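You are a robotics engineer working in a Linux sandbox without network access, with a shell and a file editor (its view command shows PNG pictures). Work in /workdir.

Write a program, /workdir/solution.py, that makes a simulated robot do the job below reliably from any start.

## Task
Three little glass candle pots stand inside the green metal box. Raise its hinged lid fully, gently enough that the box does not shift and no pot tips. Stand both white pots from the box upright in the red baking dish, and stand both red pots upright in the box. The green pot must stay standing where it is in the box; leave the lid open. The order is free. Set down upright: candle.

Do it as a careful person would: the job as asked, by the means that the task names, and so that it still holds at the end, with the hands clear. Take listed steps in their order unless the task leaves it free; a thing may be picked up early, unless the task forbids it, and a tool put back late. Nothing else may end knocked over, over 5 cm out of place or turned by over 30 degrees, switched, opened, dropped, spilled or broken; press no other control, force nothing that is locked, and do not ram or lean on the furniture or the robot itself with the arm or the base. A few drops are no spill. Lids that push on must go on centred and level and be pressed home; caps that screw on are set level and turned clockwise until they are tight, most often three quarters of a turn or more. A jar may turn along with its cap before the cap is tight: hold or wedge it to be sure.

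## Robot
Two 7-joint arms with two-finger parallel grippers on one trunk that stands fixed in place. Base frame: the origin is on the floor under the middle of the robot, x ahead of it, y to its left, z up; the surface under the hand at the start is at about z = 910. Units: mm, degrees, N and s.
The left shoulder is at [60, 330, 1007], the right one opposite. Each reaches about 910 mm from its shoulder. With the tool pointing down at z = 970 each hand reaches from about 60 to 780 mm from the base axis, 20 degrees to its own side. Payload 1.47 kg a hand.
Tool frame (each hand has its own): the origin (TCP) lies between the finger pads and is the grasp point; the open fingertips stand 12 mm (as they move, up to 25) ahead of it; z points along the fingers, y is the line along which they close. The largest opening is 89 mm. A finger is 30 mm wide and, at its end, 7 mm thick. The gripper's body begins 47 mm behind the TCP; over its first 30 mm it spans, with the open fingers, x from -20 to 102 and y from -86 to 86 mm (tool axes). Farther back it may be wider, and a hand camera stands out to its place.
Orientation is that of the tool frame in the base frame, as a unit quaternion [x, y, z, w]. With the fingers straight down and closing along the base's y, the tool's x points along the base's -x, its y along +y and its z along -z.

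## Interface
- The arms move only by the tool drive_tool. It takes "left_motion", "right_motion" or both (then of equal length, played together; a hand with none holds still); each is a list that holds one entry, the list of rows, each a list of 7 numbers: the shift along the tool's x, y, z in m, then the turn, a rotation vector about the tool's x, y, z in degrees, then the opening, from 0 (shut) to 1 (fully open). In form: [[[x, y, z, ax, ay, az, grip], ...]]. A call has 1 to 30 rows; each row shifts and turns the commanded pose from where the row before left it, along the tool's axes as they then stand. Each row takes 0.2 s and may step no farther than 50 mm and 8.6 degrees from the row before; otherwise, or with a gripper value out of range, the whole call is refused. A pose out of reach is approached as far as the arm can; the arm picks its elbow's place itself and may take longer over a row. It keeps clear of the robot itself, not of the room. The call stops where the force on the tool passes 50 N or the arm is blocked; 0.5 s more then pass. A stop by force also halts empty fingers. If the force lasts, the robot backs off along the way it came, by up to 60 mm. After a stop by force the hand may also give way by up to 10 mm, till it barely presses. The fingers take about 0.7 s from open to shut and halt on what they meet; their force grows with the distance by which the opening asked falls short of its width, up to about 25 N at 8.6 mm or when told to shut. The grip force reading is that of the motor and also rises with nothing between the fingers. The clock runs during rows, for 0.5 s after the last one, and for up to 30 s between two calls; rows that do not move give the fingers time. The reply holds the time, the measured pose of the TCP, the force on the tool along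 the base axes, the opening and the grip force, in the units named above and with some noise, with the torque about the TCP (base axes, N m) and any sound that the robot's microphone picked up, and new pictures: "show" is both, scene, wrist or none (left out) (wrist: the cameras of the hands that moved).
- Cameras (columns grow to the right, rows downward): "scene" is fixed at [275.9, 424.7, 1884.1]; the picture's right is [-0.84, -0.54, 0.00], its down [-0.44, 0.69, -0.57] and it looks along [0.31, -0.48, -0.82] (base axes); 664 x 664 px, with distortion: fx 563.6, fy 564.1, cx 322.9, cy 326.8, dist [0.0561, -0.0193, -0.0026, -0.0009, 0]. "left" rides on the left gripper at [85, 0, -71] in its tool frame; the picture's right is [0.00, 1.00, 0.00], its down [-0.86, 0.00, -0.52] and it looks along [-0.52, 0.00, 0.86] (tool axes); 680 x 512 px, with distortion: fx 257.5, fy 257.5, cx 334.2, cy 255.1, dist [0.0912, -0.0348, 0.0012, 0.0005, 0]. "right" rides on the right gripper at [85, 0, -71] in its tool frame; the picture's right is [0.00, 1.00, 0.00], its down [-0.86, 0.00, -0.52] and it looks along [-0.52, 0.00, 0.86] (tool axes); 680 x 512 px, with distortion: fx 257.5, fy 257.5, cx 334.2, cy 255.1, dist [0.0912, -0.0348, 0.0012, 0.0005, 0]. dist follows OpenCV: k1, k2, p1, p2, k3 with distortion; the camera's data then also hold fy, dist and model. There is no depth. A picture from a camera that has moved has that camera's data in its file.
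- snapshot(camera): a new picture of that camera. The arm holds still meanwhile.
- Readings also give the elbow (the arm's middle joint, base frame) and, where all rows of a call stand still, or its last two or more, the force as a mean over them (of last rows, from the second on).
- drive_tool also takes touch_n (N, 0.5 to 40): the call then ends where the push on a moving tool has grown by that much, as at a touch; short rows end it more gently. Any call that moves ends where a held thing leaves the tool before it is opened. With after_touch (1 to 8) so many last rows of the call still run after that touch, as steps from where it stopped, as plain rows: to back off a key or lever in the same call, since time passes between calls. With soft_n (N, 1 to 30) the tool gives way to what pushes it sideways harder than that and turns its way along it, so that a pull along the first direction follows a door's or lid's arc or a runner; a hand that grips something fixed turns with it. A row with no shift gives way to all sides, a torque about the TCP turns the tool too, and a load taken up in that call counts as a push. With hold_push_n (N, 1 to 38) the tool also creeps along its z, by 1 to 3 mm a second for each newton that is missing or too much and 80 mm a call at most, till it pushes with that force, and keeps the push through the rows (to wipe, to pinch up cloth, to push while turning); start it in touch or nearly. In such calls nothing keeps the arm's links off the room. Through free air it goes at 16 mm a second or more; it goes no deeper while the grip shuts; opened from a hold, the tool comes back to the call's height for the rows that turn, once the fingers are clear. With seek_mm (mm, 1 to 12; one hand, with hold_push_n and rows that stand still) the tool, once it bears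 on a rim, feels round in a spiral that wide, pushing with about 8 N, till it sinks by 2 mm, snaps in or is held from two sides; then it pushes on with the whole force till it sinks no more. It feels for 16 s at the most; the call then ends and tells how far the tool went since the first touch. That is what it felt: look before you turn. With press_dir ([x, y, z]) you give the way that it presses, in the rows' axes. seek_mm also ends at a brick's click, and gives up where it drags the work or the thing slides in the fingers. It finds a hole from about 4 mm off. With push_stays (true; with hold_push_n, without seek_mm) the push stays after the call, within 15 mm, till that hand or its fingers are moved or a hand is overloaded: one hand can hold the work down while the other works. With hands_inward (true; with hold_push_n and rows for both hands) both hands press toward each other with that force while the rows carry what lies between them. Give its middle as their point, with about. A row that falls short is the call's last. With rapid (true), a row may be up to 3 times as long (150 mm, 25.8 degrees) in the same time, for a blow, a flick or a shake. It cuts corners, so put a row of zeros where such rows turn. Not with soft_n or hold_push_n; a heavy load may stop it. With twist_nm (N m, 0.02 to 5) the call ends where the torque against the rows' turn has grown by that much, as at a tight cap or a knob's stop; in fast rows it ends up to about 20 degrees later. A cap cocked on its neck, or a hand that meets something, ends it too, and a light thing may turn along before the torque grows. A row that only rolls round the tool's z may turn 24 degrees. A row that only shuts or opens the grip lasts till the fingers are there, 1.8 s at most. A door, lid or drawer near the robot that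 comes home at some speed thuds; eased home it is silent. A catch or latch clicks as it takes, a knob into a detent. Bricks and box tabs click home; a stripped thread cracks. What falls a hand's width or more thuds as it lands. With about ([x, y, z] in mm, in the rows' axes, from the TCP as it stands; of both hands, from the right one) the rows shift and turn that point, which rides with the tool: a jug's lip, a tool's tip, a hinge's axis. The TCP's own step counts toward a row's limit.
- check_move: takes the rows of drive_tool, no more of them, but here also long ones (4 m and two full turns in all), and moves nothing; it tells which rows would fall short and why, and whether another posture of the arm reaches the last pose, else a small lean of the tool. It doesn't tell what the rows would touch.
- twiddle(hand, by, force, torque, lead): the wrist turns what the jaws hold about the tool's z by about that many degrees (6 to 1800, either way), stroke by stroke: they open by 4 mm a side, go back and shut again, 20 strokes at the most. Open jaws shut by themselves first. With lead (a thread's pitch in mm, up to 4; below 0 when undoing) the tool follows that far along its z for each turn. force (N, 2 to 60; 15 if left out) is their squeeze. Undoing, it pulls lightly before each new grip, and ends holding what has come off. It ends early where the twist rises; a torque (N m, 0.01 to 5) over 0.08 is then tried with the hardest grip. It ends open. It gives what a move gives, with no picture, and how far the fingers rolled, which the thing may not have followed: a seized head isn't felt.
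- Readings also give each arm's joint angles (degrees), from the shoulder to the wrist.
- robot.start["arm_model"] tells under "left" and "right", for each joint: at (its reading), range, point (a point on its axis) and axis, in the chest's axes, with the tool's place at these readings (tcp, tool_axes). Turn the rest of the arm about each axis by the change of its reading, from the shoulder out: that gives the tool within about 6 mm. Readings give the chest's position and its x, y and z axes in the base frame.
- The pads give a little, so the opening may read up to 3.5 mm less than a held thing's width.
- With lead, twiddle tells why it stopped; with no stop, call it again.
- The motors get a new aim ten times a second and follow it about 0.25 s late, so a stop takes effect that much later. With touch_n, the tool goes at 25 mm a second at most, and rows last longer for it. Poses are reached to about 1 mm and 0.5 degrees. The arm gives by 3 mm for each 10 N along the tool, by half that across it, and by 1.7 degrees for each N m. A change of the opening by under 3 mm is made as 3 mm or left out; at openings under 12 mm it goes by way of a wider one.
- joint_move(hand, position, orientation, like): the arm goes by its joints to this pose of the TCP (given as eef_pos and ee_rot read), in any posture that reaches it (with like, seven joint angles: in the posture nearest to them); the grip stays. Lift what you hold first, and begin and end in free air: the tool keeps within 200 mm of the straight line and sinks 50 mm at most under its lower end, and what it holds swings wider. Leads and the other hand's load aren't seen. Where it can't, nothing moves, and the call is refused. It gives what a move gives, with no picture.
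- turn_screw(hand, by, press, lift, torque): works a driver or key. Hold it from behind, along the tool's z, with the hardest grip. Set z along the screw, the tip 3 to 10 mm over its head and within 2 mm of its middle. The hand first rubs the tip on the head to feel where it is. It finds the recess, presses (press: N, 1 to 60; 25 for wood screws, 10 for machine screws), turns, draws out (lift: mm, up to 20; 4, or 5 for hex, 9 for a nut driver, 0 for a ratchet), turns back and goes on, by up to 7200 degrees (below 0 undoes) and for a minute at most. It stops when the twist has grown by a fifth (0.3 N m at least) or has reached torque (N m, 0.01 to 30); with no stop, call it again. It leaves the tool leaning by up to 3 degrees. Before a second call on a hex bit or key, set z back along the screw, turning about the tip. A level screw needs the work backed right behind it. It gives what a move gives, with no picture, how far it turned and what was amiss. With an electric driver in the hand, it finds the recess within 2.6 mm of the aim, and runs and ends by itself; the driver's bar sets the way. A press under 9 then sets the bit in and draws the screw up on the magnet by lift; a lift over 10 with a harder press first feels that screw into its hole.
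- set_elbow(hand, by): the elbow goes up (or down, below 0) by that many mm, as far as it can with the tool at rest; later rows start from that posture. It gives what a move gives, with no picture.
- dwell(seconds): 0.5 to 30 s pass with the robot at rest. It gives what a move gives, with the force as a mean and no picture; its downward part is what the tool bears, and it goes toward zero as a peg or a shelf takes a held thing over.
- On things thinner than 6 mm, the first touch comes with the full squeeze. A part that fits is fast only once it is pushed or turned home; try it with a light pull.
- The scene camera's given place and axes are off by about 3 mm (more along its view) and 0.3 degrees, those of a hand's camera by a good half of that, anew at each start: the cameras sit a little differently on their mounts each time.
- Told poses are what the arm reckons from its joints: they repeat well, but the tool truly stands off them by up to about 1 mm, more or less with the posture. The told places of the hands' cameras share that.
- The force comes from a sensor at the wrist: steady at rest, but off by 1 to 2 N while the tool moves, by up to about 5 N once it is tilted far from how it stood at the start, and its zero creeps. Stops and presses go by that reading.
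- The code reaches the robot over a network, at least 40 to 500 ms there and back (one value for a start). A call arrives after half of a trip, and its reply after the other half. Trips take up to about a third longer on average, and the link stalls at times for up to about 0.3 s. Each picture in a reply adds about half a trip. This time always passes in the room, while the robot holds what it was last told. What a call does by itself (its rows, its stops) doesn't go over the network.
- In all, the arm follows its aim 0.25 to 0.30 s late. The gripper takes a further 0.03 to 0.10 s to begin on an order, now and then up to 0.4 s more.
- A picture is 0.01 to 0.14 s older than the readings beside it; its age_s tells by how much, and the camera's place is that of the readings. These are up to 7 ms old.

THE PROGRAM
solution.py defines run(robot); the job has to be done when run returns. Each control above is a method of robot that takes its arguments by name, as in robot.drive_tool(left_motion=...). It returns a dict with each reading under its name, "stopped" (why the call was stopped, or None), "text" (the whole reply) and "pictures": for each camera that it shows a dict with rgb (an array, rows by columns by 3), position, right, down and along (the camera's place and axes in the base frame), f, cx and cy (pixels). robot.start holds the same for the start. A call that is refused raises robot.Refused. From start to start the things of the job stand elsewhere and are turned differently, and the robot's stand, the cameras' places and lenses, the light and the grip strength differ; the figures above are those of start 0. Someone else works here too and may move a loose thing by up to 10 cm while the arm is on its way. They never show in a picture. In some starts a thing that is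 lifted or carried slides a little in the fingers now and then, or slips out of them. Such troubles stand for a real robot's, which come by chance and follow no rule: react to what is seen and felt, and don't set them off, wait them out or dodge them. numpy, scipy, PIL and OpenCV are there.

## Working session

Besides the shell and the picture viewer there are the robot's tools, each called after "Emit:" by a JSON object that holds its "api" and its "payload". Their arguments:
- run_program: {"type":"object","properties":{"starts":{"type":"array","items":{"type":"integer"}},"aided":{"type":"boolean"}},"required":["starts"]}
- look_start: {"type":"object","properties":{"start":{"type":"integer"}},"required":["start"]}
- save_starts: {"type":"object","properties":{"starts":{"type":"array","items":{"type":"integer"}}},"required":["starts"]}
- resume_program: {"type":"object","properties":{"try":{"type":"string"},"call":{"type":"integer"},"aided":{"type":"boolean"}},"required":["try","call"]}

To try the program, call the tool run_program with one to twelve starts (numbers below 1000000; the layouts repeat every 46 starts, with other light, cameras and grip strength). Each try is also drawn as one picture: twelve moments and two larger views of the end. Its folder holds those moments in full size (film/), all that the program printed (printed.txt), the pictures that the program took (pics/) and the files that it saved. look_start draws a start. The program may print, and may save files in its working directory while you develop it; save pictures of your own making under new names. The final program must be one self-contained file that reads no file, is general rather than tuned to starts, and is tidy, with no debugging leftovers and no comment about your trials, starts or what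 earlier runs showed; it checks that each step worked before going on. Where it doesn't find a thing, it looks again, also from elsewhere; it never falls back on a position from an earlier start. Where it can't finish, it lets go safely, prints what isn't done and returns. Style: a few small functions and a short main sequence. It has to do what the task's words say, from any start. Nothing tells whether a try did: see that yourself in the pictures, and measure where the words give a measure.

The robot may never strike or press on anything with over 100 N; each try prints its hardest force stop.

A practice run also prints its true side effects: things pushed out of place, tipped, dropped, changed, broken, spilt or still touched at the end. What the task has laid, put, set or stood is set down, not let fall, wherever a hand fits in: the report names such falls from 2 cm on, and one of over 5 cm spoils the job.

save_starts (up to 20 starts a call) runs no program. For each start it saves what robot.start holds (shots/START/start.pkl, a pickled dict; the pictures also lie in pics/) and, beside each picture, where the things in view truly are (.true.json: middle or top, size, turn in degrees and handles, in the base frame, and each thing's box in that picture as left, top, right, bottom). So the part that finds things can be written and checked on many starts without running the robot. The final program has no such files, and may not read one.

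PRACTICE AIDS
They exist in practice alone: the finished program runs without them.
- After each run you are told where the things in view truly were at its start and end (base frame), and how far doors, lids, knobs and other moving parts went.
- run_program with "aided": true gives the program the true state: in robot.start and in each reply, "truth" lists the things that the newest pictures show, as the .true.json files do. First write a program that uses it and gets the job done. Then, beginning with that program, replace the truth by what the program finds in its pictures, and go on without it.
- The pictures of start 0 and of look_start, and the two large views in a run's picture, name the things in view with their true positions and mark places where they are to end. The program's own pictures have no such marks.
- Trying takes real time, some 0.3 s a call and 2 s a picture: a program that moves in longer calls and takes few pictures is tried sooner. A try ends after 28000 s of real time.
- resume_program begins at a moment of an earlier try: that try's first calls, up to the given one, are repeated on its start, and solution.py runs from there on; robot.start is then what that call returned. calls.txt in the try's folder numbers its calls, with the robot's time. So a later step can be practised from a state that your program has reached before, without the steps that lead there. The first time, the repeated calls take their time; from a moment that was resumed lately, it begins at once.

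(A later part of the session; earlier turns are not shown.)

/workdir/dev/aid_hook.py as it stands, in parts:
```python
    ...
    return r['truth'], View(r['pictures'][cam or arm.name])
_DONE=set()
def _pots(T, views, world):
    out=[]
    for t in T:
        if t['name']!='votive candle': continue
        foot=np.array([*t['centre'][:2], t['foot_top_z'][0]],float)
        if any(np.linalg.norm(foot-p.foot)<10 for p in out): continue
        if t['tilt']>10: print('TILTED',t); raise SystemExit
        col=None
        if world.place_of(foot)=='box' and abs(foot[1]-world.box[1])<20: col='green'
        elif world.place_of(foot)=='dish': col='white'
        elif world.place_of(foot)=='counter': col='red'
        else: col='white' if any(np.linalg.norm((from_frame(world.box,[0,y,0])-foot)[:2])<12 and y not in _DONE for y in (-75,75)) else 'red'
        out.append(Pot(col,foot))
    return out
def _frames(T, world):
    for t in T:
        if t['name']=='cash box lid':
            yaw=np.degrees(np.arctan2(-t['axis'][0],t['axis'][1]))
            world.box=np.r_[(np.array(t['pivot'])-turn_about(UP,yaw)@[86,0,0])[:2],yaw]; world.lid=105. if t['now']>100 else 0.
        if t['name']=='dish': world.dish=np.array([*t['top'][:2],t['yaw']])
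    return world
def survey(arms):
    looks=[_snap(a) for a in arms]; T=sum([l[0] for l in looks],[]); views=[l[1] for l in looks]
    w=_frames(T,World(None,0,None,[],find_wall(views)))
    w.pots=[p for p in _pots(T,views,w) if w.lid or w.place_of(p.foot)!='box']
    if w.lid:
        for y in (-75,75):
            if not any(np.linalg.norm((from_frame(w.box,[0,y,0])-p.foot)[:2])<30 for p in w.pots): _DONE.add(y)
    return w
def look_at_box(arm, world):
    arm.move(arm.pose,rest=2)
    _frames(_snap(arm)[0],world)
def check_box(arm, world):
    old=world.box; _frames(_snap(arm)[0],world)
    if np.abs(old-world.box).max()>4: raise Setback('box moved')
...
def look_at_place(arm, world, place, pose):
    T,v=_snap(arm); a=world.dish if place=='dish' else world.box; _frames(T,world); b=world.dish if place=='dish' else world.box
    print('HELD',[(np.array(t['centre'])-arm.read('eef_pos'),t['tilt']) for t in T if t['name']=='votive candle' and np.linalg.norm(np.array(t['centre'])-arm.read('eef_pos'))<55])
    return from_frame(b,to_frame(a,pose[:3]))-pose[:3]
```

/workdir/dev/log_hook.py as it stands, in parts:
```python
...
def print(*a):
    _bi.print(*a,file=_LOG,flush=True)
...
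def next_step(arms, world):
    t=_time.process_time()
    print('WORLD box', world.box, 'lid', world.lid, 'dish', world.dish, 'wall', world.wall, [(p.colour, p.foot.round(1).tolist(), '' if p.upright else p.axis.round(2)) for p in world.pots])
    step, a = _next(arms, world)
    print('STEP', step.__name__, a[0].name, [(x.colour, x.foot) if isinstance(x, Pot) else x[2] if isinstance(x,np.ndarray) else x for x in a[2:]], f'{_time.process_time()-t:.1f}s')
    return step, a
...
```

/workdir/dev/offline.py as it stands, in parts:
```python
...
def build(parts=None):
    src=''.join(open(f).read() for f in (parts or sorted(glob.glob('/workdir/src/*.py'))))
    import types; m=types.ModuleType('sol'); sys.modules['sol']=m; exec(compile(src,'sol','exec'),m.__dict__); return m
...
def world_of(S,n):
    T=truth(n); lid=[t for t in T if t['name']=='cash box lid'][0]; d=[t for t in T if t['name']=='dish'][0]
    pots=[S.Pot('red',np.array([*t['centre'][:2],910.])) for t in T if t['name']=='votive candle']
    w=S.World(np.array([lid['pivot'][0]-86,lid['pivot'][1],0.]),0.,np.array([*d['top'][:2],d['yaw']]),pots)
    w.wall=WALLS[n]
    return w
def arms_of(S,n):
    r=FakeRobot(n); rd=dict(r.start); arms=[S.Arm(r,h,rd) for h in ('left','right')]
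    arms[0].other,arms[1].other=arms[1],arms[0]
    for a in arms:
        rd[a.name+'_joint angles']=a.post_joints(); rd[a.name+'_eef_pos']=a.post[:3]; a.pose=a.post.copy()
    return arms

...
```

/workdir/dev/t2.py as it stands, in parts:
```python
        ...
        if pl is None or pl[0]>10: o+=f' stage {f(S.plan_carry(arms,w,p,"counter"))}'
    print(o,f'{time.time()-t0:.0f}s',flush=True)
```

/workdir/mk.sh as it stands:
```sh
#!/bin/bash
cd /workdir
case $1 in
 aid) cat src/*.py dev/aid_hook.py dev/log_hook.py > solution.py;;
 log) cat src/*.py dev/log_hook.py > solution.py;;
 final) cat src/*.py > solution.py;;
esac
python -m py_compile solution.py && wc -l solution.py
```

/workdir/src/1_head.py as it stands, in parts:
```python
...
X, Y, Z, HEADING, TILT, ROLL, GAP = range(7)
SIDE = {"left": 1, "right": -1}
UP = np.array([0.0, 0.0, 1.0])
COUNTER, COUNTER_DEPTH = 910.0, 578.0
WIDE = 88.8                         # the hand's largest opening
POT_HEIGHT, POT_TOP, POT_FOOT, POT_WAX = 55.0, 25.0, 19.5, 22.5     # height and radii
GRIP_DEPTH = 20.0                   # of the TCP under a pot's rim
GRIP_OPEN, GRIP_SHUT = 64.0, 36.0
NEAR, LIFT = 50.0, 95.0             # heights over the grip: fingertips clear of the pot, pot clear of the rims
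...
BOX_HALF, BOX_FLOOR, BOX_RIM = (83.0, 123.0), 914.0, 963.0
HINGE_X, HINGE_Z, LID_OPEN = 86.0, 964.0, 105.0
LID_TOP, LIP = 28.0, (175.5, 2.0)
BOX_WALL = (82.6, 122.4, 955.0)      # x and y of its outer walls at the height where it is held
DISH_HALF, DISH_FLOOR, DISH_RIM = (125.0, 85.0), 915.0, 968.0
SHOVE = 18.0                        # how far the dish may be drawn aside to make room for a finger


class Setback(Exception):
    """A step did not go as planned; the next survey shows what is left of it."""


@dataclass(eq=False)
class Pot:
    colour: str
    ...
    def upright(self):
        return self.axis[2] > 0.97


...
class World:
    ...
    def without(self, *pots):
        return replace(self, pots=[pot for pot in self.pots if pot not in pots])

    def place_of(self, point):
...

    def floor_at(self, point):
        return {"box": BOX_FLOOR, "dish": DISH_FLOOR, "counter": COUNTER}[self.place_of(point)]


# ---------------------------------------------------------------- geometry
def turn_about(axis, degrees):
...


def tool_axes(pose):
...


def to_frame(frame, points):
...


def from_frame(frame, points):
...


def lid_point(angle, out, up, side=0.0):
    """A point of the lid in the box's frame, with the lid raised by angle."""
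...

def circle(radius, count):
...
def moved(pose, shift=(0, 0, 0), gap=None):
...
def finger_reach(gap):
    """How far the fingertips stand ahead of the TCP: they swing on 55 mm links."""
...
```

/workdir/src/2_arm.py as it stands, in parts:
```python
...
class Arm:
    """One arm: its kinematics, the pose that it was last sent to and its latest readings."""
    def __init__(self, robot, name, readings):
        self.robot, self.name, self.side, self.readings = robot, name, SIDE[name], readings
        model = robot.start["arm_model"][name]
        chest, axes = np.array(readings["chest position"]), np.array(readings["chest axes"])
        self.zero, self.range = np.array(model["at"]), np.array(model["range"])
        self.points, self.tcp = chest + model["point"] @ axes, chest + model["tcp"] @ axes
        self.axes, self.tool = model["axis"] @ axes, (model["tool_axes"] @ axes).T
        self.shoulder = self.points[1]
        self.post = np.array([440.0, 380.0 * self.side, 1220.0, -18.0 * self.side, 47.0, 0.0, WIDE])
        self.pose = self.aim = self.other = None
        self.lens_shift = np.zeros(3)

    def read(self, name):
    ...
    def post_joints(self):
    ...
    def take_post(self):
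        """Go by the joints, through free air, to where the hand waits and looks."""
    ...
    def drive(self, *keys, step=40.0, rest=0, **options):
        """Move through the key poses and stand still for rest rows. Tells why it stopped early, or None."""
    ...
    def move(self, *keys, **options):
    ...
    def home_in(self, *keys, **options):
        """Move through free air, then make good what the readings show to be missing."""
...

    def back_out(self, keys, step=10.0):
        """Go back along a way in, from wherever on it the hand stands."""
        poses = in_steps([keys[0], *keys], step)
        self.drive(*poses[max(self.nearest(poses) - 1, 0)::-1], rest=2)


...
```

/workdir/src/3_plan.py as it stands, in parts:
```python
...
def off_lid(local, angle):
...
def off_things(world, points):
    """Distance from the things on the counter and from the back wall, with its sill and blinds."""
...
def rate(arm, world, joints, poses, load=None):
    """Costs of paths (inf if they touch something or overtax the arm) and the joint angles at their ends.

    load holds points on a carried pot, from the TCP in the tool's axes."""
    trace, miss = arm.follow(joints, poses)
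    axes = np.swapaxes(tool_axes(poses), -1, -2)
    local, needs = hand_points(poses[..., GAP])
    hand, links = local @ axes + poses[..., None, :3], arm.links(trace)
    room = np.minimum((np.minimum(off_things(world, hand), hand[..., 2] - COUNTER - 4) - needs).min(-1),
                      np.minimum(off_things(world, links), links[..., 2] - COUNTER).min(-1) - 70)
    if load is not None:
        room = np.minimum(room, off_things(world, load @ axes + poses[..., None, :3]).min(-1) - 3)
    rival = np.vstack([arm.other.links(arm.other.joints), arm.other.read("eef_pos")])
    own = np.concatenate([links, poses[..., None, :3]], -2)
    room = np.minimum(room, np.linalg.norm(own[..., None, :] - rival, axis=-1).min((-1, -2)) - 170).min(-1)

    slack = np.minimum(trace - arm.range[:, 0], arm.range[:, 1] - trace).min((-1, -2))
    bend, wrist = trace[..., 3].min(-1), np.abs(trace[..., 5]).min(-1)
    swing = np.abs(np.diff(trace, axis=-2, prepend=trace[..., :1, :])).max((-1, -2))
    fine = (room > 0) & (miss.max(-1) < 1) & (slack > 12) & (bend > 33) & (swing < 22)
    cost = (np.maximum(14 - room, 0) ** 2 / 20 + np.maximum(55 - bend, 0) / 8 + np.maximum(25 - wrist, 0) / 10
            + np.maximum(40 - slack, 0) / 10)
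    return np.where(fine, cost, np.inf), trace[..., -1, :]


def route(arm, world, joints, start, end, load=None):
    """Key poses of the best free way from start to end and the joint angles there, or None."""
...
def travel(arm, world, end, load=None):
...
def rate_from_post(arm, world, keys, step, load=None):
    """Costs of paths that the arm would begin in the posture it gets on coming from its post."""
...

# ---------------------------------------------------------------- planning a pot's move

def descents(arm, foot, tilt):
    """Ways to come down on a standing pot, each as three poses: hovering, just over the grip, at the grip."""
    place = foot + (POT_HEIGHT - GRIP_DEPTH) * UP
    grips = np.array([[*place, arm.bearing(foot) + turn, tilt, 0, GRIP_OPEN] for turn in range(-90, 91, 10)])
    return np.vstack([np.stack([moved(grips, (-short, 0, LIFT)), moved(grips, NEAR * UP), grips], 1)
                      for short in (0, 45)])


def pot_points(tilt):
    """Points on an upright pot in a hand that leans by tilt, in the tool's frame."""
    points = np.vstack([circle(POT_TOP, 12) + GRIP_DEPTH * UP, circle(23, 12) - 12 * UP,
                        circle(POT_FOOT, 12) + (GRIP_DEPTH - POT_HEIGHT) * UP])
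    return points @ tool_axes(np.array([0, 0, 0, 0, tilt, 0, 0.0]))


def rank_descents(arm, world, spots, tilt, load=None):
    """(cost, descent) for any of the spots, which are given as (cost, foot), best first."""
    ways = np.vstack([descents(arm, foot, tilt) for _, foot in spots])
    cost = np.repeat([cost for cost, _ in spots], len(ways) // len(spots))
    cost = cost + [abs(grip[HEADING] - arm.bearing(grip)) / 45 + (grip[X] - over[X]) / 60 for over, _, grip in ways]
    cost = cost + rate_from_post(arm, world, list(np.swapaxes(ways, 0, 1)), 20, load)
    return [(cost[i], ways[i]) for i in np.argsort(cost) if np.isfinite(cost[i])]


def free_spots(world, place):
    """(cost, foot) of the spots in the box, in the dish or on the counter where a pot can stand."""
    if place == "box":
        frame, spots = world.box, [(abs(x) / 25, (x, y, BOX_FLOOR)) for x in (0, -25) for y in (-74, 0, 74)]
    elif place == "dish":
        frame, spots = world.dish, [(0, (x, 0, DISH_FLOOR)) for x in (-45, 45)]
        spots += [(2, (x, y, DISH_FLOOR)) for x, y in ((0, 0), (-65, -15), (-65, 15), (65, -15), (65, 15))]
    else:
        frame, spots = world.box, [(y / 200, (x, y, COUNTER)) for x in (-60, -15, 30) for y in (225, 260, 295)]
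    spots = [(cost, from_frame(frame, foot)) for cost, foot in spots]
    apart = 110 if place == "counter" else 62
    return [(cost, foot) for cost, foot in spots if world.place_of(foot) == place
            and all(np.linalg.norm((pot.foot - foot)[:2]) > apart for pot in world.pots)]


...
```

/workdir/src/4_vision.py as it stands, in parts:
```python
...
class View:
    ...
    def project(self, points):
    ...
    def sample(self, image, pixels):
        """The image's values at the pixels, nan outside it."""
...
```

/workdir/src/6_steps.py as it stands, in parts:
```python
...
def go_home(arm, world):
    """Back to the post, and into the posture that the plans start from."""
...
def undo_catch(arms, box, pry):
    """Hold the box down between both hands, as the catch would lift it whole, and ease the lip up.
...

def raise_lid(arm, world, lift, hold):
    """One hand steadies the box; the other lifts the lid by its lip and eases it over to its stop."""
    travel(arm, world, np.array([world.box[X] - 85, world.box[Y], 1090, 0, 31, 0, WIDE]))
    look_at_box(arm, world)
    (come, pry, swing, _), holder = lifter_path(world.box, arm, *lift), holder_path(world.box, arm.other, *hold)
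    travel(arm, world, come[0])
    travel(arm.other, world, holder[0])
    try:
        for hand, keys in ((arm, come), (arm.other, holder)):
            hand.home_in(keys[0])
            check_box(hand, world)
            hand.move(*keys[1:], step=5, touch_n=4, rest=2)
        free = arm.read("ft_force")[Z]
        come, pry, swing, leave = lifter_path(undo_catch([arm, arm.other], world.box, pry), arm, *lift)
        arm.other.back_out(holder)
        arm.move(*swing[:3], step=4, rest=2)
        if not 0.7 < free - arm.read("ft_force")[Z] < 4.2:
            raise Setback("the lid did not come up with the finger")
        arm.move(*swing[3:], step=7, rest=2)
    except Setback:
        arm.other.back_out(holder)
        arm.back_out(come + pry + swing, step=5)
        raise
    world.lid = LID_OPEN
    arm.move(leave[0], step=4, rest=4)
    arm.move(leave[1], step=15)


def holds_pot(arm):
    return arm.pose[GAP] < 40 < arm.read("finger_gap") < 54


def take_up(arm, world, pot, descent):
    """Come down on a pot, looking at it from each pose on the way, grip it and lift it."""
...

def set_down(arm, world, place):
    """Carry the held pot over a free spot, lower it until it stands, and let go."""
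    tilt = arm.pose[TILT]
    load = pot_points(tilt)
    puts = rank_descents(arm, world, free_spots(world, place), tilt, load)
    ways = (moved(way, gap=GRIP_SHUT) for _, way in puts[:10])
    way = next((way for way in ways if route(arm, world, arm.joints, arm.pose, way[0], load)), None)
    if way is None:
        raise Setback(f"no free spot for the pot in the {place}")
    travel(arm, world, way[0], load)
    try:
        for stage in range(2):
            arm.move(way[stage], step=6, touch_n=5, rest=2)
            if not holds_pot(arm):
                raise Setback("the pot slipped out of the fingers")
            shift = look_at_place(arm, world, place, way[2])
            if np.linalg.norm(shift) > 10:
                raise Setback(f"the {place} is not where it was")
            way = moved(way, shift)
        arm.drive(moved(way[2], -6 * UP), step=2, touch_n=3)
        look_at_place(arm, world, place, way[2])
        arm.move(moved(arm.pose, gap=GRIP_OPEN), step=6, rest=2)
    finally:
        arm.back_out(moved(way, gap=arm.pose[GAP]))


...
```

View /workdir/runs/025_start14/film.png

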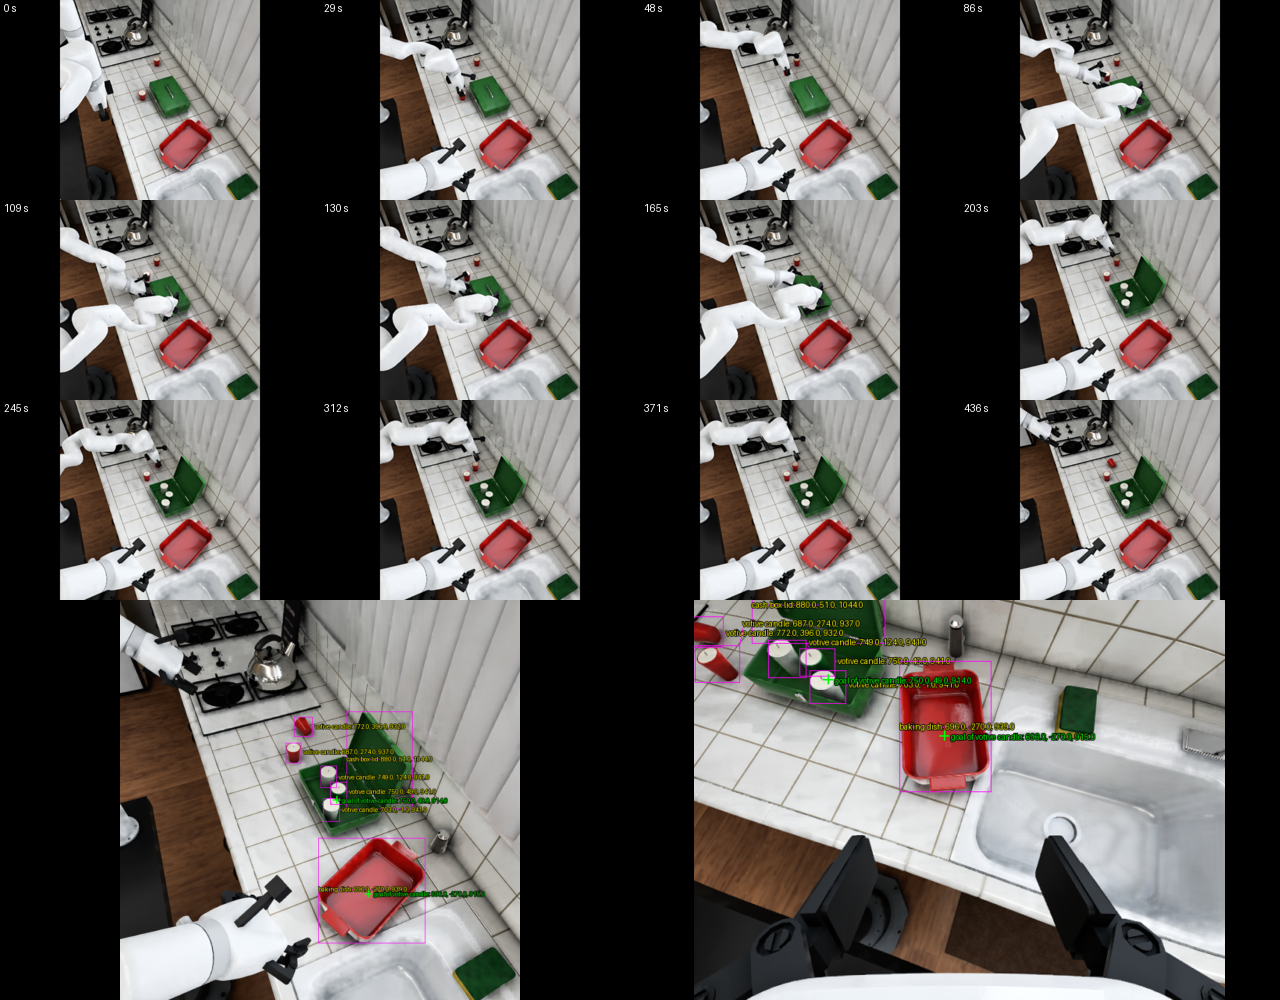

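```bash
cd /workdir && python - <<'E'
s=open('src/3_plan.py').read()
a=s.index("# ---------------------------------------------------------------- planning a pot's move")
new='''# ---------------------------------------------------------------- planning a pot's move

def grips(arm, pot, tilt):
    """Poses to grip a pot with the fingers leaning by tilt from its axis."""
    place = pot.foot + (POT_HEIGHT - GRIP_DEPTH + max(abs(tilt) - 54, 0) / 2) * pot.axis
    bearing = arm.bearing(place)
    if pot.upright:
        return np.array([[*place, bearing + turn, tilt, 0, GRIP_OPEN] for turn in range(-90, 91, 10)])
    toward = np.sign(tilt) * pot.axis
    turn = (np.degrees(np.arctan2(toward[Y], toward[X])) - bearing + 180) % 360 - 180
    lean = tilt - np.sign(tilt) * np.degrees(np.arccos(pot.axis[Z]))
    return np.array([[*(place + 7 * UP + side * np.cross(UP, toward)), bearing + turn, lean, 0, GRIP_OPEN]
                     for side in (0, -4, 4)])


def descents(arm, pot, tilt):
    """Ways to come down on a pot, each as three poses: hovering, just over the pot, at the grip."""
    poses = grips(arm, pot, tilt)
    return np.vstack([np.stack([moved(poses, (-short, 0, LIFT)), moved(poses, NEAR * UP), poses], 1)
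                      for short in (0, 45)])


def pot_points(pot):
    return pot.foot + np.vstack([circle(radius, 12) + height * UP for radius, height in
                                 ((POT_FOOT, 0), (22.5, 28), (POT_TOP, POT_HEIGHT))]) @ pot.turn.T


def load_of(arm, tilt):
    """Points on a held pot in the tool's frame."""
    pot = Pot("", np.zeros(3))
    grip = grips(arm, pot, tilt)[0]
    return (pot_points(pot) - grip[:3]) @ tool_axes(grip)


def rank_descents(arm, world, spots, tilt, load=None):
    """(cost, descent) for any of the spots, which are given as (cost, pot), best first."""
    ways = np.vstack([descents(arm, pot, tilt) for _, pot in spots])
    cost = np.repeat([cost for cost, _ in spots], len(ways) // len(spots))
    cost = cost + [abs(grip[HEADING] - arm.bearing(grip)) / 45 + (grip[X] - over[X]) / 60 for over, _, grip in ways]
    cost = cost + rate_from_post(arm, world, list(np.swapaxes(ways, 0, 1)), 20, load)
    return [(cost[i], ways[i]) for i in np.argsort(cost) if np.isfinite(cost[i])]


def free_spots(world, target):
    """(cost, pot) for those spots of a target, a place with spots in its frame, where a pot can stand."""
    place, spots = target
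    feet = [from_frame(world.dish if place == "dish" else world.box, (x, y, FLOOR[place])) for x, y, _ in spots]
    return [(cost, Pot("", foot)) for (_, _, cost), foot in zip(spots, feet)
            if world.place_of(foot) == place and foot[X] > world.wall - COUNTER_DEPTH + 55
            and off_things(world, pot_points(Pot("", foot))).min() > (25 if place == "counter" else 9)]


def plan_carry(arms, world, pot, target):
    """The arguments of carry for the best way to take a pot to a target, or None."""
    rest = world.without(pot)
    spots, plans = free_spots(rest, target), []
    tilts = (22, 30, 14, 38, 6, 46, 54) if pot.upright else (54, -38, 62, -30, 46, -46, 68)
    for arm in sorted(arms, key=lambda arm: -arm.side * (pot.foot + spots[0][1].foot)[Y]) if spots else ():
        options = []
        for rank, tilt in enumerate(tilts):
            if options and min(option[0] for option in options) < 3.5 + rank / 2:
                break
            takes = rank_descents(arm, rest, [(0, pot)], tilt)
            puts = rank_descents(arm, rest, spots, tilt, load_of(arm, tilt)) if takes else []
            options += [(take[0] + put[0] + rank / 3, tilt, take[1], put[1]) for take, put in product(takes[:2], puts[:3])]
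        for cost, tilt, take, put in sorted(options, key=lambda option: option[0])[:10]:
            way = route(arm, world, arm.post_joints(), arm.post, take[0])
            if way and route(arm, rest, way[1], take[0], put[0], load_of(arm, tilt)):
                plans.append((cost, (arm, world, pot, tilt, take, target)))
                break
        if plans and plans[0][0] < 6:
            break
    return min(plans, key=lambda plan: plan[0])[1] if plans else None


# ---------------------------------------------------------------- planning the lid's raising

def finger_pose(box, arm, point, heading, pitch, roll, finger, edge=15.0, depth=0.0, gap=WIDE):
    """The pose with a point of the box on an edge of the inner (1) or outer (-1) finger, depth from its tip.

    The point, the heading and the roll are those for the left hand, and are mirrored for the right one."""
    pose = np.array([0, 0, 0, box[2] + arm.side * heading, 90 - pitch, arm.side * roll, gap])
    touch = [edge, finger * arm.side * gap / 2, finger_reach(gap) - depth]
    pose[:3] = from_frame(box, np.multiply(point, (1, arm.side, 1))) - tool_axes(pose) @ touch
    return pose


def prier_path(box, arm, pitch):
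    """Key poses to get round a front corner, to undo the catch and to prop the lid up.

    The outer finger bears on the side wall while the inner one rises under the end of the lip."""
    def straddle(point, finger, rise, lag, depth=0.0):
        roll = -np.arcsin(rise / WIDE / np.cos(np.radians(pitch)))
        heading = np.arctan(np.tan(roll) * np.sin(np.radians(pitch))) - np.arcsin(lag / np.sqrt(WIDE ** 2 - rise ** 2))
        return finger_pose(box, arm, point, np.degrees(heading), pitch, np.degrees(roll), finger, depth=depth)

    wall = np.array([16 - BOX_WALL[X], BOX_WALL[Y], BOX_WALL[Z]])
    come = [straddle(wall + off, -1, 0, 16) for off in ((-25, 7, 100), (-25, 7, 6), (-6, 6, 0))]
    pry = [straddle(wall, -1, rise, lag) for rise, lag in ((0, 16), (13, 16), (21, 12.5))]
    prop = [straddle(lid_point(angle, *LIP), 1, rise, lag, 8.5)
            for angle, rise, lag in ((4.5, 14, 6), (6.5, 5, 1), (11, 4, 0), (15.5, 4, 0), (LID_PROPPED, 4, 0))]
    return come, pry, prop


def holder_path(box, arm, along, heading, pitch):
    """Key poses to bring a fingertip down beside the box's side wall."""
    return [finger_pose(box, arm, (along, BOX_WALL[Y] + off, BOX_WALL[Z] + up), heading, pitch, -90, -1, -15)
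            for off, up in ((30, 100), (7, 22), (4.5, 2))]


def lifter_path(box, arm, heading, first_pitch, last_pitch, last_angle):
    """Key poses to get a finger under the propped lid, to swing the lid up and to leave.

    The fingers close loosely round the lid's edge on the way, so the upper one holds it back when it tips over."""
    def at(angle, out, depth, gap, up=0.0):
        pitch = np.interp(angle, (LID_PROPPED, 45, 90), (first_pitch, max(first_pitch, 42), last_pitch))
        return finger_pose(box, arm, lid_point(angle, out, up, 100), heading, pitch, -90, -1, depth=depth, gap=gap)

    come = [at(LID_PROPPED, 168, depth, WIDE, -9) for depth in (-30, 25)]
    swing = [at(*key) for key in (
        (LID_PROPPED, 168, 25, WIDE), (27, 168, 24, WIDE), (34, 168, 23, WIDE), (41, 168, 22, WIDE), (48, 168, 22, 84),
        (54, 167, 22, 74), (60, 166, 23, 60), (66, 166, 27, 44), (72, 166, 29, 34), (78, 165, 28, 34),
        (84, 163, 26, 34), (90, 161, 24, 36), (95, 159, 22, 38), (100, 157, 20, 40)) if key[0] <= last_angle]
    loose = moved(swing[-1], gap=70)
    return come, swing, [loose, moved(loose, -70 * tool_axes(loose)[:, 2])]


def best_path(arm, worlds, path, settings, cost):
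    """(cost, setting) for the best path, among those that the function path makes of the settings."""
    settings = list(product(*settings))
    keys = list(np.swapaxes([path(worlds[0].box, arm, *setting) for setting in settings], 0, 1))
    costs = np.mean([rate_from_post(arm, world, keys, 25) for world in worlds], 0) + [cost(*s) for s in settings]
    return costs.min(), settings[costs.argmin()]


def plan_lid(arms, world):
    """(cost, arguments of raise_lid) for the best way to raise the lid."""
    def whole(path):
        return lambda *setting: sum(path(*setting), [])

    options, ajar, boxless = [], replace(world, lid=2.0), replace(world, lid=None)
    for prier in arms:
        pry = best_path(prier, [boxless], whole(prier_path), [(25, 30, 36, 42, 48)], lambda pitch: abs(pitch - 28) / 4)
        hold = best_path(prier.other, [ajar, boxless], holder_path, [(-58, -30), (-88, -72, -55, -35), (44, 52, 58, 62)],
                         lambda along, heading, pitch: (along + 58) / 20 + abs(heading + 55) / 40 + abs(pitch - 52) / 8)
        for angle in (100, 95, 90):
            lift = best_path(prier.other, [boxless], whole(lifter_path), [(-6, -16, -26), (25, 34, 43), (34, 40, 46, 52), [angle]],
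                             lambda heading, first, last, angle: -heading / 8 + first / 8 - last / 6 + 105 - angle)
            if np.isfinite(lift[0]):
                break
        options.append((pry[0] + hold[0] + lift[0], (prier, world, pry[1], hold[1], lift[1])))
    return min(options, key=lambda option: option[0])


def plan_shove(arms, world):
    """The arguments of shove_dish, if that would make room to raise the lid."""
    away = turn_about(UP, world.box[2])[:, Y] * np.sign(world.dish[Y] - world.box[Y])
    axes = turn_about(UP, world.dish[2])
    i = np.abs(away @ axes).argmax()
    outward = axes[:, i] * np.sign(away @ axes[:, i])
    if np.isinf(plan_lid(arms, replace(world, dish=world.dish + SHOVE * outward))[0]):
        return None
    inside = from_frame(world.dish, DISH_RIM * UP) + (DISH_HALF[i] - 50) * outward
    for arm in sorted(arms, key=lambda arm: -arm.side * inside[Y]):
        pose = np.r_[inside, arm.bearing(inside), 22, 0, 0]
        keys = [moved(pose, LIFT * UP), pose]
        if np.isfinite(rate_from_post(arm, world, keys, 20)):
            return arm, world, keys + [moved(pose, (30 + SHOVE) * outward)]
    return None
'''
open('src/3_plan.py','w').write(s[:a]+new)

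def sub(f,a,b,n=1):
    s=open(f).read(); assert a in s,(f,a); open(f,'w').write(s.replace(a,b,n))
sub('src/1_head.py','''HINGE_X, HINGE_Z, LID_OPEN = 86.0, 964.0, 105.0
LID_TOP, LIP = 28.0, (175.5, 2.0)''','''HINGE_X, HINGE_Z, LID_PROPPED, LID_OPEN = 86.0, 964.0, 20.0, 105.0
LID_TOP, LIP = 28.0, (175.5, 2.0, 36.0)''')
sub('src/1_head.py','''make room for a finger
''','''make room for a finger
FLOOR = {"box": BOX_FLOOR, "dish": DISH_FLOOR, "counter": COUNTER}

# Targets: a place and its spots as (x, y, cost), those on the counter in the box's frame.
GOAL = {"red": ("box", [(x, y, abs(x) / 25 + (abs(y) < 70)) for x in (0, -30, 30) for y in (-74, -20, 20, 74)]),
        "white": ("dish", [(x, y, (abs(abs(x) - 45) + abs(y)) / 15) for x in (-72, -45, 0, 45, 72) for y in (-22, 0, 22)])}
ASIDE = [("counter", [(x, y, 0)]) for x, y in ((10, 250), (-60, 250), (70, 215), (-20, 215), (-130, 250), (-130, 180),
                                               (-160, 100), (-160, 30), (-160, -40), (-230, 180), (-230, 100))]
''')
sub('src/1_head.py','''        return self.axis[2] > 0.97
''','''        return self.axis[Z] > 0.9

    @property
    def turn(self):
        return Rotation.align_vectors(self.axis, UP)[0].as_matrix()
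''')
sub('src/1_head.py','''    def floor_at(self, point):
        return {"box": BOX_FLOOR, "dish": DISH_FLOOR, "counter": COUNTER}[self.place_of(point)]

''','')
sub('src/3_plan.py','.min((-1, -2)) - 170)','.min((-1, -2)) - 155)')

s=open('src/6_steps.py').read()
a=s.index('def raise_lid'); b=s.index('def holds_pot')
s=s[:a]+'''def bears_lid(arm, keys, **options):
    """Move through the keys; tells whether the lid's weight came onto the finger."""
    arm.move(*keys, rest=2, **options)
    return 0.7 < arm.free[Z] - arm.read("ft_force")[Z] < 4.2


def raise_lid(prier, world, pry_setting, hold_setting, lift_setting):
    """One hand undoes the catch and props the lid while the other holds the box, and then swings the lid up."""
    lifter = prier.other
    travel(prier, world, np.array([world.box[X] - 85, world.box[Y], 1090, 0, 31, 0, WIDE]))
    look_at_box(prier, world)
    come, pry, _ = prier_path(world.box, prier, *pry_setting)
    ways = {lifter: holder_path(world.box, lifter, *hold_setting), prier: come}
    travel(prier, world, come[0])
    travel(lifter, world, ways[lifter][0])
    try:
        for arm in (prier, lifter):
            arm.home_in(ways[arm][0])
            check_box(arm, world)
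            arm.reach_in(ways[arm])
        world.box = undo_catch([prier, lifter], world.box, pry)
        come, pry, prop = prier_path(world.box, prier, *pry_setting)
        ways[prier] = come + pry + prop
        lifter.back_out(ways[lifter])
        if not bears_lid(prier, prop, step=4):
            raise Setback("the catch did not come undone")
        come, swing, leave = lifter_path(world.box, lifter, *lift_setting)
        travel(lifter, replace(world, lid=LID_PROPPED), come[0])
        ways[lifter] = come + swing
        lifter.home_in(come[0])
        lifter.reach_in(come)
        if not bears_lid(lifter, swing[:2], step=4):
            raise Setback("the second hand did not take the lid over")
        lifter.move(*swing[2:], step=7, rest=2)
    except Setback:
        for arm, way in ways.items():
            arm.back_out(way, step=5)
        raise
    world.lid = LID_OPEN
    lifter.move(leave[0], step=4, rest=4)
    lifter.move(leave[1], step=15)


'''+s[b:]
a=s.index('def set_down')
s=s[:a]+'''def set_down(arm, world, target, tilt):
    """Carry the held pot over a free spot, lower it until it stands, and let go."""
    place, load, spots = target[0], load_of(arm, tilt), free_spots(world, target)
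    ways = (moved(way, gap=GRIP_SHUT) for _, way in (rank_descents(arm, world, spots, tilt, load)[:10] if spots else ()))
    way = next((way for way in ways if route(arm, world, arm.joints, arm.pose, way[0], load)), None)
    if way is None:
        raise Setback(f"no free spot for the pot ({place})")
    travel(arm, world, way[0], load)
    try:
        for stage in range(2):
            arm.move(way[stage], step=6, touch_n=5, rest=2)
            if not holds_pot(arm):
                raise Setback("the pot slipped out of the fingers")
            shift = look_at_place(arm, world, place, way[2])
            if np.linalg.norm(shift) > 10:
                raise Setback(f"the {place} is not where it was")
            way = moved(way, shift)
        arm.drive(moved(way[2], -8 * UP), step=2, touch_n=3)
        look_at_place(arm, world, place, way[2])
        arm.move(moved(arm.pose, gap=GRIP_OPEN), step=6, rest=2)
    finally:
        arm.back_out(moved(way, gap=arm.pose[GAP]))


def carry(arm, world, pot, tilt, descent, target):
    take_up(arm, world, pot, descent)
    for target in [target] * 3 + ASIDE + list(GOAL.values()):
        try:
            return set_down(arm, world, target, tilt)
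        except Setback as setback:
            if not holds_pot(arm):
                raise
            print(setback)


def due(world):
    return [pot for pot in world.pots
            if pot.colour in GOAL and not (pot.upright and world.place_of(pot.foot) == GOAL[pot.colour][0])]


def is_handy(arms, world, pot, lid_cost):
    """Whether a pot leaves room to raise the lid, and can then be taken straight to its goal."""
    opened = replace(world, lid=LID_OPEN, pots=[other for other in world.pots if other.colour != "white"])
    if world.lid < LID_OPEN and (off_lid(to_frame(world.box, pot_points(pot)), LID_OPEN).min() < 20
                                 or plan_lid(arms, replace(world, pots=[pot]))[0] > lid_cost + 4):
        return False
    return plan_carry(arms, opened, pot, GOAL[pot.colour]) is not None


def plan_aside(arms, world, pot, lid_cost):
    """The arguments of carry to stand a pot on the counter where it is handy, or None."""
    rest = world.without(pot)
    for target in ASIDE:
        for _, spot in free_spots(rest, target):
            plan = plan_carry(arms, world, pot, target)
            if plan and is_handy(arms, rest, replace(spot, colour=pot.colour), lid_cost):
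                return plan
    return None


def next_step(arms, world):
    """The function and the arguments of the step to take now."""
    pots = sorted(due(world), key=lambda pot: (pot.colour != "white", -pot.foot[X]))
    shut = world.lid < LID_OPEN
    lid_cost = plan_lid(arms, replace(world, pots=[]))[0] if shut else 0
    if np.isinf(lid_cost):
        return shove_dish, plan_shove(arms, replace(world, pots=[]))
    for pot in pots:
        plan = None if shut else plan_carry(arms, world, pot, GOAL[pot.colour])
        if not plan and not is_handy(arms, world, pot, lid_cost):
            plan = plan_aside(arms, world, pot, lid_cost)
        if plan:
            return carry, plan
    cost, plan = plan_lid(arms, world) if shut else (np.inf, None)
    return raise_lid, plan if np.isfinite(cost) else None


def run(robot):
    readings = dict(robot.start)
    arms = [Arm(robot, name, readings) for name in SIDE]
    arms[0].other, arms[1].other = arms[1], arms[0]
    for arm in arms:
        arm.take_post()
    for _ in range(12):
        world = survey(arms)
        if world.lid == LID_OPEN and not due(world):
            return
        step, arguments = next_step(arms, world)
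        if arguments is None:
            print("stuck")
            return
        try:
            step(*arguments)
        except Setback as setback:
            print(setback)
        for arm in (arguments[0].other, arguments[0]):
            go_home(arm, world)
'''
open('src/6_steps.py','w').write(s)
sub('src/2_arm.py','''    def back_out(''','''    def reach_in(self, keys):
        """Go in along a way that should be free, and note the force reading of the unloaded hand."""
        self.move(*keys[1:], step=5, touch_n=4, rest=2)
        self.free = self.read("ft_force")

    def back_out(''')
sub('src/2_arm.py','self.pose = self.aim = self.other = None','self.pose = self.aim = self.other = self.free = None')
sub('dev/log_hook.py',"    print('STEP', step.__name__, a[0].name, [(x.colour, x.foot) if isinstance(x, Pot) else x[2] if isinstance(x,np.ndarray) else x for x in a[2:]], f'{_time.process_time()-t:.1f}s')",
"    if a: print('STEP', step.__name__, a[0].name, *[f'{x.colour}{x.foot.round()}' if isinstance(x, Pot) else x[2][3:5].round() if isinstance(x,np.ndarray) else x[-1][:3].round() if isinstance(x,list) else (x[0] if len(x[1])>1 else x[1][0][:2]) if isinstance(x,tuple) and isinstance(x[0],str) else x for x in a[2:]], f'{_time.process_time()-t:.0f}s')")
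E
cat > dev/t7.py <<'E'
import sys; sys.path.insert(0,'dev')
from offline import *
S=build(); np.set_printoptions(precision=1,suppress=True,linewidth=200)
arms=arms_of(S,0); a=arms[0]; box=np.zeros(3)
def tips(p):
    R=S.tool_axes(p); g=p[6]; return [p[:3]+R@[x,s*g/2,S.finger_reach(g)] for s in (1,-1) for x in (15,-15)], p[:3]+R@[85,0,-71]
for name,keys in (('prier',sum(S.prier_path(box,a,30),[])),('hold',S.holder_path(box,a,-58,-55,52)),('lift',sum(S.lifter_path(box,a,-16,34,46,100),[])[:5])):
    print(name)
    for k in keys: print('  ',k[3:6],*tips(k)[0],'cam',tips(k)[1])
E
OMP_NUM_THREADS=1 python dev/t7.py
```

```text
prier
   [-10.4  60.   -0. ] [-107.6   42.1 1055. ] [-122.4   44.8 1029. ] [ -91.6  129.4 1055. ] [-106.4  132.1 1029. ] cam [-135.9   92.4 1157.1]
   [-10.4  60.   -0. ] [-107.6   42.1  961. ] [-122.4   44.8  935. ] [-91.6 129.4 961. ] [-106.4  132.1  935. ] cam [-135.9   92.4 1063.1]
   [-10.4  60.   -0. ] [-88.6  41.1 955. ] [-103.4   43.8  929. ] [-72.6 128.4 955. ] [-87.4 131.1 929. ] cam [-116.9   91.4 1057.1]
   [-10.4  60.   -0. ] [-82.6  35.1 955. ] [-97.4  37.8 929. ] [-66.6 122.4 955. ] [-81.4 125.1 929. ] cam [-110.9   85.4 1057.1]
   [-15.4  60.   -9.7] [-82.6  36.  968. ] [-98.2  35.1 942.4] [-66.6 122.4 955. ] [-82.2 121.4 929.4] cam [-107.5  100.5 1062.8]
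   [-16.4  60.  -15.8] [-79.1  37.  976. ] [-95.3  33.2 951. ] [-66.6 122.4 955. ] [-82.8 118.6 930. ] cam [-104.1  108.8 1065.3]
   [ -9.2  60.  -10.5] [-81.5  34.8 975.5] [-97.   31.8 950. ] [-75.5 122.3 961.5] [-91.  119.3 936. ] cam [-113.5   97.1 1069.6]
   [-2.5 60.  -3.7] [-80.8  35.7 981.6] [-95.8  34.4 955.7] [-79.8 124.3 976.6] [-94.8 123.  950.7] cam [-117.    86.2 1081.1]
   [-1.5 60.  -3. ] [-78.5  35.8 995.2] [-93.6  34.6 969.3] [-78.5 124.5 991.2] [-93.6 123.3 965.3] cam [-115.4   84.8 1095.2]
   [-1.5 60.  -3. ] [ -75.2   35.8 1008.6] [-90.2  34.6 982.6] [ -75.2  124.5 1004.6] [-90.2 123.3 978.6] cam [-112.1   84.8 1108.6]
   [-1.5 60.  -3. ] [ -70.9   35.8 1021.7] [-85.9  34.6 995.7] [ -70.9  124.5 1017.7] [-85.9 123.3 991.7] cam [-107.7   84.8 1121.7]
hold
   [-55.  38. -90.] [   6.7  112.3 1109.7] [ -17.9   95.1 1109.7] [ -33.4  169.6 1055. ] [ -58.   152.4 1055. ] cam [  14.7  223.  1147.7]
   [-55.  38. -90.] [   6.7   89.3 1031.7] [ -17.9   72.1 1031.7] [-33.4 146.6 977. ] [-58.  129.4 977. ] cam [  14.7  200.  1069.7]
   [-55.  38. -90.] [   6.7   86.8 1011.7] [ -17.9   69.6 1011.7] [-33.4 144.1 957. ] [-58.  126.9 957. ] cam [  14.7  197.5 1049.7]
lift
   [-16.  56. -90.] [ -51.1   93.2 1103.4] [ -59.4   64.3 1103.4] [ -98.9  106.9 1029.8] [-107.1   78.  1029.8] cam [-121.8  186.3 1113. ]
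   [-16.  56. -90.] [  -7.3   80.6 1072.6] [ -15.6   51.8 1072.6] [-55.   94.3 999. ] [-63.3  65.4 999. ] cam [ -78.   173.7 1082.2]
   [-16.  56. -90.] [  -4.2   80.6 1081.1] [ -12.5   51.8 1081.1] [ -51.9   94.3 1007.5] [ -60.2   65.4 1007.5] cam [ -74.9  173.7 1090.7]
   [-16.   53.8 -90. ] [   5.4   80.2 1097.7] [  -2.9   51.4 1097.7] [ -45.1   94.7 1026.1] [ -53.4   65.8 1026.1] cam [ -64.9  173.2 1111. ]
   [-16.   51.5 -90. ] [  17.1   79.8 1113.1] [   8.9   51.  1113.1] [ -36.    95.  1043.6] [ -44.2   66.2 1043.6] cam [ -52.6  172.6 1130. ]
```

```bash
cd /workdir && python - <<'E'
def sub(f,a,b,n=1):
    s=open(f).read(); assert a in s,(f,a); open(f,'w').write(s.replace(a,b,n))
sub('src/1_head.py','(175.5, 2.0, 36.0)','(175.5, 2.0, 37.0)')
sub('src/3_plan.py','''    prop = [straddle(lid_point(angle, *LIP), 1, rise, lag, 8.5)
''','''    prop = [straddle(lid_point(angle, *LIP), 1, rise, lag, 9 - angle / 7)
''')
E
cat > dev/t4.py <<'E'
import sys; sys.path.insert(0,'dev')
from offline import *
from dataclasses import replace
S=build(); np.set_printoptions(precision=0,suppress=True,linewidth=200)
for n in map(int,sys.argv[1:]):
    try: w=world_of(S,n)
    except IndexError: print(n,'no dish'); continue
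    t0=time.time(); arms=arms_of(S,n); w.wall=max(w.wall,868,w.box[0]+220)
    o=f'{n} box {w.box} wall {w.wall} '
    for ww in (w,replace(w,pots=[])):
        c,p=S.plan_lid(arms,ww); o+=' | '+f'{p[0].name[0]} c{c:.1f} {p[2:]}'
    print(o,f'{time.time()-t0:.0f}s',flush=True)
E
export OMP_NUM_THREADS=1; (python dev/t4.py 0 2 3 5 7 9 10 14 15 16 17 & python dev/t4.py 18 20 21 24 27 29 34 37 38 4 1; wait)
```

```text
18 box [550. 178.   0.] wall 868  | r c11.8 ((30,), (-58, -55, 52), (-6, 43, 52, 100)) | r c11.8 ((30,), (-58, -55, 52), (-6, 43, 52, 100)) 1s
0 box [632.   0.   0.] wall 868  | l c9.5 ((30,), (-58, -55, 52), (-6, 25, 52, 100)) | l c9.5 ((30,), (-58, -55, 52), (-6, 25, 52, 100)) 1s
2 box [604.   0.   0.] wall 894.0  | r c10.6 ((30,), (-58, -55, 52), (-6, 25, 52, 100)) | r c10.6 ((30,), (-58, -55, 52), (-6, 25, 52, 100)) 1s
20 box [702.  50.   0.] wall 922.0  | l c22.2 ((48,), (-58, -55, 52), (-6, 25, 40, 100)) | l c22.2 ((48,), (-58, -55, 52), (-6, 25, 40, 100)) 1s
3 box [550. -14.   0.] wall 868  | r c18.8 ((48,), (-58, -55, 52), (-6, 43, 52, 100)) | l c13.2 ((30,), (-58, -55, 52), (-6, 43, 52, 100)) 1s
21 box [509.   0.   0.] wall 912.0  | l c18.2 ((42,), (-58, -88, 58), (-6, 43, 52, 100)) | l c18.2 ((42,), (-58, -88, 58), (-6, 43, 52, 100)) 1s
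24 box [566.   0.   0.] wall 868  | r c21.9 ((48,), (-58, -55, 52), (-6, 43, 52, 100)) | l c12.2 ((30,), (-58, -55, 52), (-6, 43, 52, 100)) 1s
5 box [ 550. -133.    0.] wall 928.0  | l cinf ((30,), (-58, -88, 44), (-6, 43, 52, 100)) | l cinf ((30,), (-58, -88, 44), (-6, 43, 52, 100)) 1s
27 box [550. 152.   0.] wall 868  | r c11.3 ((30,), (-58, -55, 52), (-6, 25, 52, 100)) | r c11.3 ((30,), (-58, -55, 52), (-6, 25, 52, 100)) 1s
7 box [585.  50.   0.] wall 870.0  | l c18.4 ((48,), (-58, -55, 52), (-6, 25, 52, 100)) | l c11.5 ((30,), (-58, -55, 52), (-6, 25, 52, 100)) 1s
29 box [550. -18.   0.] wall 868  | l c16.3 ((30,), (-58, -88, 58), (-6, 43, 52, 100)) | l c16.3 ((30,), (-58, -88, 58), (-6, 43, 52, 100)) 1s
9 box [600. -62.   0.] wall 922.0  | l c11.4 ((30,), (-58, -55, 52), (-6, 25, 52, 100)) | l c11.4 ((30,), (-58, -55, 52), (-6, 25, 52, 100)) 1s
34 box [559.   0.   0.] wall 906.0  | l c16.5 ((30,), (-58, -88, 58), (-6, 43, 52, 100)) | l c16.5 ((30,), (-58, -88, 58), (-6, 43, 52, 100)) 1s
10 box [546.   0.   0.] wall 966.0  | r c12.6 ((30,), (-58, -55, 52), (-6, 43, 52, 100)) | r c12.6 ((30,), (-58, -55, 52), (-6, 43, 52, 100)) 1s
37 box [600. 160.   0.] wall 868  | r c15.1 ((48,), (-58, -88, 52), (-6, 43, 52, 100)) | r c13.5 ((48,), (-58, -55, 52), (-6, 43, 52, 100)) 1s
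14 box [748.  50.   0.] wall 968.0  | r c14.7 ((36,), (-58, -55, 52), (-6, 25, 34, 100)) | r c14.7 ((36,), (-58, -55, 52), (-6, 25, 34, 100)) 1s
38 box [600.  72.   0.] wall 964.0  | r c10.9 ((30,), (-58, -55, 52), (-6, 25, 52, 100)) | l c10.5 ((30,), (-58, -55, 52), (-6, 25, 52, 100)) 1s
15 box [600.  80.   0.] wall 964.0  | l c10.7 ((30,), (-58, -55, 52), (-6, 25, 52, 100)) | l c10.7 ((30,), (-58, -55, 52), (-6, 25, 52, 100)) 1s
4 box [700.   0.   0.] wall 920.0  | l c12.9 ((30,), (-58, -55, 52), (-6, 25, 40, 100)) | l c12.9 ((30,), (-58, -55, 52), (-6, 25, 40, 100)) 1s
16 box [650. 167.   0.] wall 968.0  | r c10.7 ((30,), (-58, -55, 52), (-6, 34, 52, 100)) | r c10.7 ((30,), (-58, -55, 52), (-6, 34, 52, 100)) 1s
1 box [ 650. -123.    0.] wall 870.0  | l c16.7 ((30,), (-58, -88, 52), (-6, 43, 40, 100)) | l c16.7 ((30,), (-58, -88, 52), (-6, 43, 40, 100)) 1s
17 box [655.   0.   0.] wall 875.0  | l cinf ((25,), (-58, -55, 52), (-6, 25, 40, 100)) | l c13.0 ((30,), (-58, -55, 52), (-6, 25, 40, 100)) 1s
```

```bash
cd /workdir && python - <<'E'
def sub(f,a,b,n=1):
    s=open(f).read(); assert a in s,(f,a); open(f,'w').write(s.replace(a,b,n))
s=open('src/6_steps.py').read()
a=s.index('def is_handy'); b=s.index('def run(')
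s=s[:a]+'''def hinders_lid(arms, world, pot):
    def cost(pots):
        return plan_lid(arms, replace(world, pots=pots))[0]

    return (off_lid(to_frame(world.box, pot_points(pot)), LID_OPEN).min() < 20
            or any(cost(others + [pot]) > cost(others) + 4 for others in ([], world.without(pot).pots)))


def is_handy(arms, world, pot):
    """Whether a pot leaves room to raise the lid, and can be taken straight to its goal once there is room."""
    if world.lid < LID_OPEN and hinders_lid(arms, world, pot):
        return False
    later = replace(world, lid=LID_OPEN).without(*due(world))
    return plan_carry(arms, later, pot, GOAL[pot.colour]) is not None


def plan_aside(arms, world, pot):
    """The arguments of carry to stand a pot on the counter where it is handy, or None."""
    rest = world.without(pot)
    for target in ASIDE:
        for _, spot in free_spots(rest, target):
            plan = plan_carry(arms, world, pot, target)
            if plan and is_handy(arms, rest, replace(spot, colour=pot.colour)):
                return plan
    return None


def next_step(arms, world):
    """The function and the arguments of the step to take now."""
    shut, bare = world.lid < LID_OPEN, replace(world, pots=[])
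    if shut and np.isinf(plan_lid(arms, bare)[0]):
        return shove_dish, plan_shove(arms, bare)
    for pot in sorted(due(world), key=lambda pot: (pot.colour != "white", -pot.foot[X])):
        plan = None if shut else plan_carry(arms, world, pot, GOAL[pot.colour])
        if not plan and not is_handy(arms, world, pot):
            plan = plan_aside(arms, world, pot)
        if plan:
            return carry, plan
    cost, plan = plan_lid(arms, world) if shut else (np.inf, None)
    return raise_lid, plan if np.isfinite(cost) else None


'''+s[b:]
open('src/6_steps.py','w').write(s)
s=open('dev/aid_hook.py').read()
a=s.index("        col=None"); b=s.index("        out.append")
s=s[:a]+'''        ring=foot+np.vstack([circle(24,16)+53*UP,circle(22,16)+25*UP])
        red=max(np.nansum(v.sample(((v.rgb[...,0]>1.7*v.rgb[...,1])&(v.rgb[...,0]>50)).astype(np.float32),v.project(ring))) for v in views)
        col='white' if world.place_of(foot)=='dish' else 'green' if np.linalg.norm(to_frame(world.box,foot)[:2])<15 else 'red' if red>5 else 'white'
'''+s[b:]
s=s.replace("    return w\n","    if w.lid and LID_ONLY: print('LIDDONE',w.box); raise SystemExit\n    return w\n").replace("_DONE=set()","_DONE=set(); LID_ONLY=True")
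open('dev/aid_hook.py','w').write(s)
E
./mk.sh aid
```

```text
943 solution.py
```

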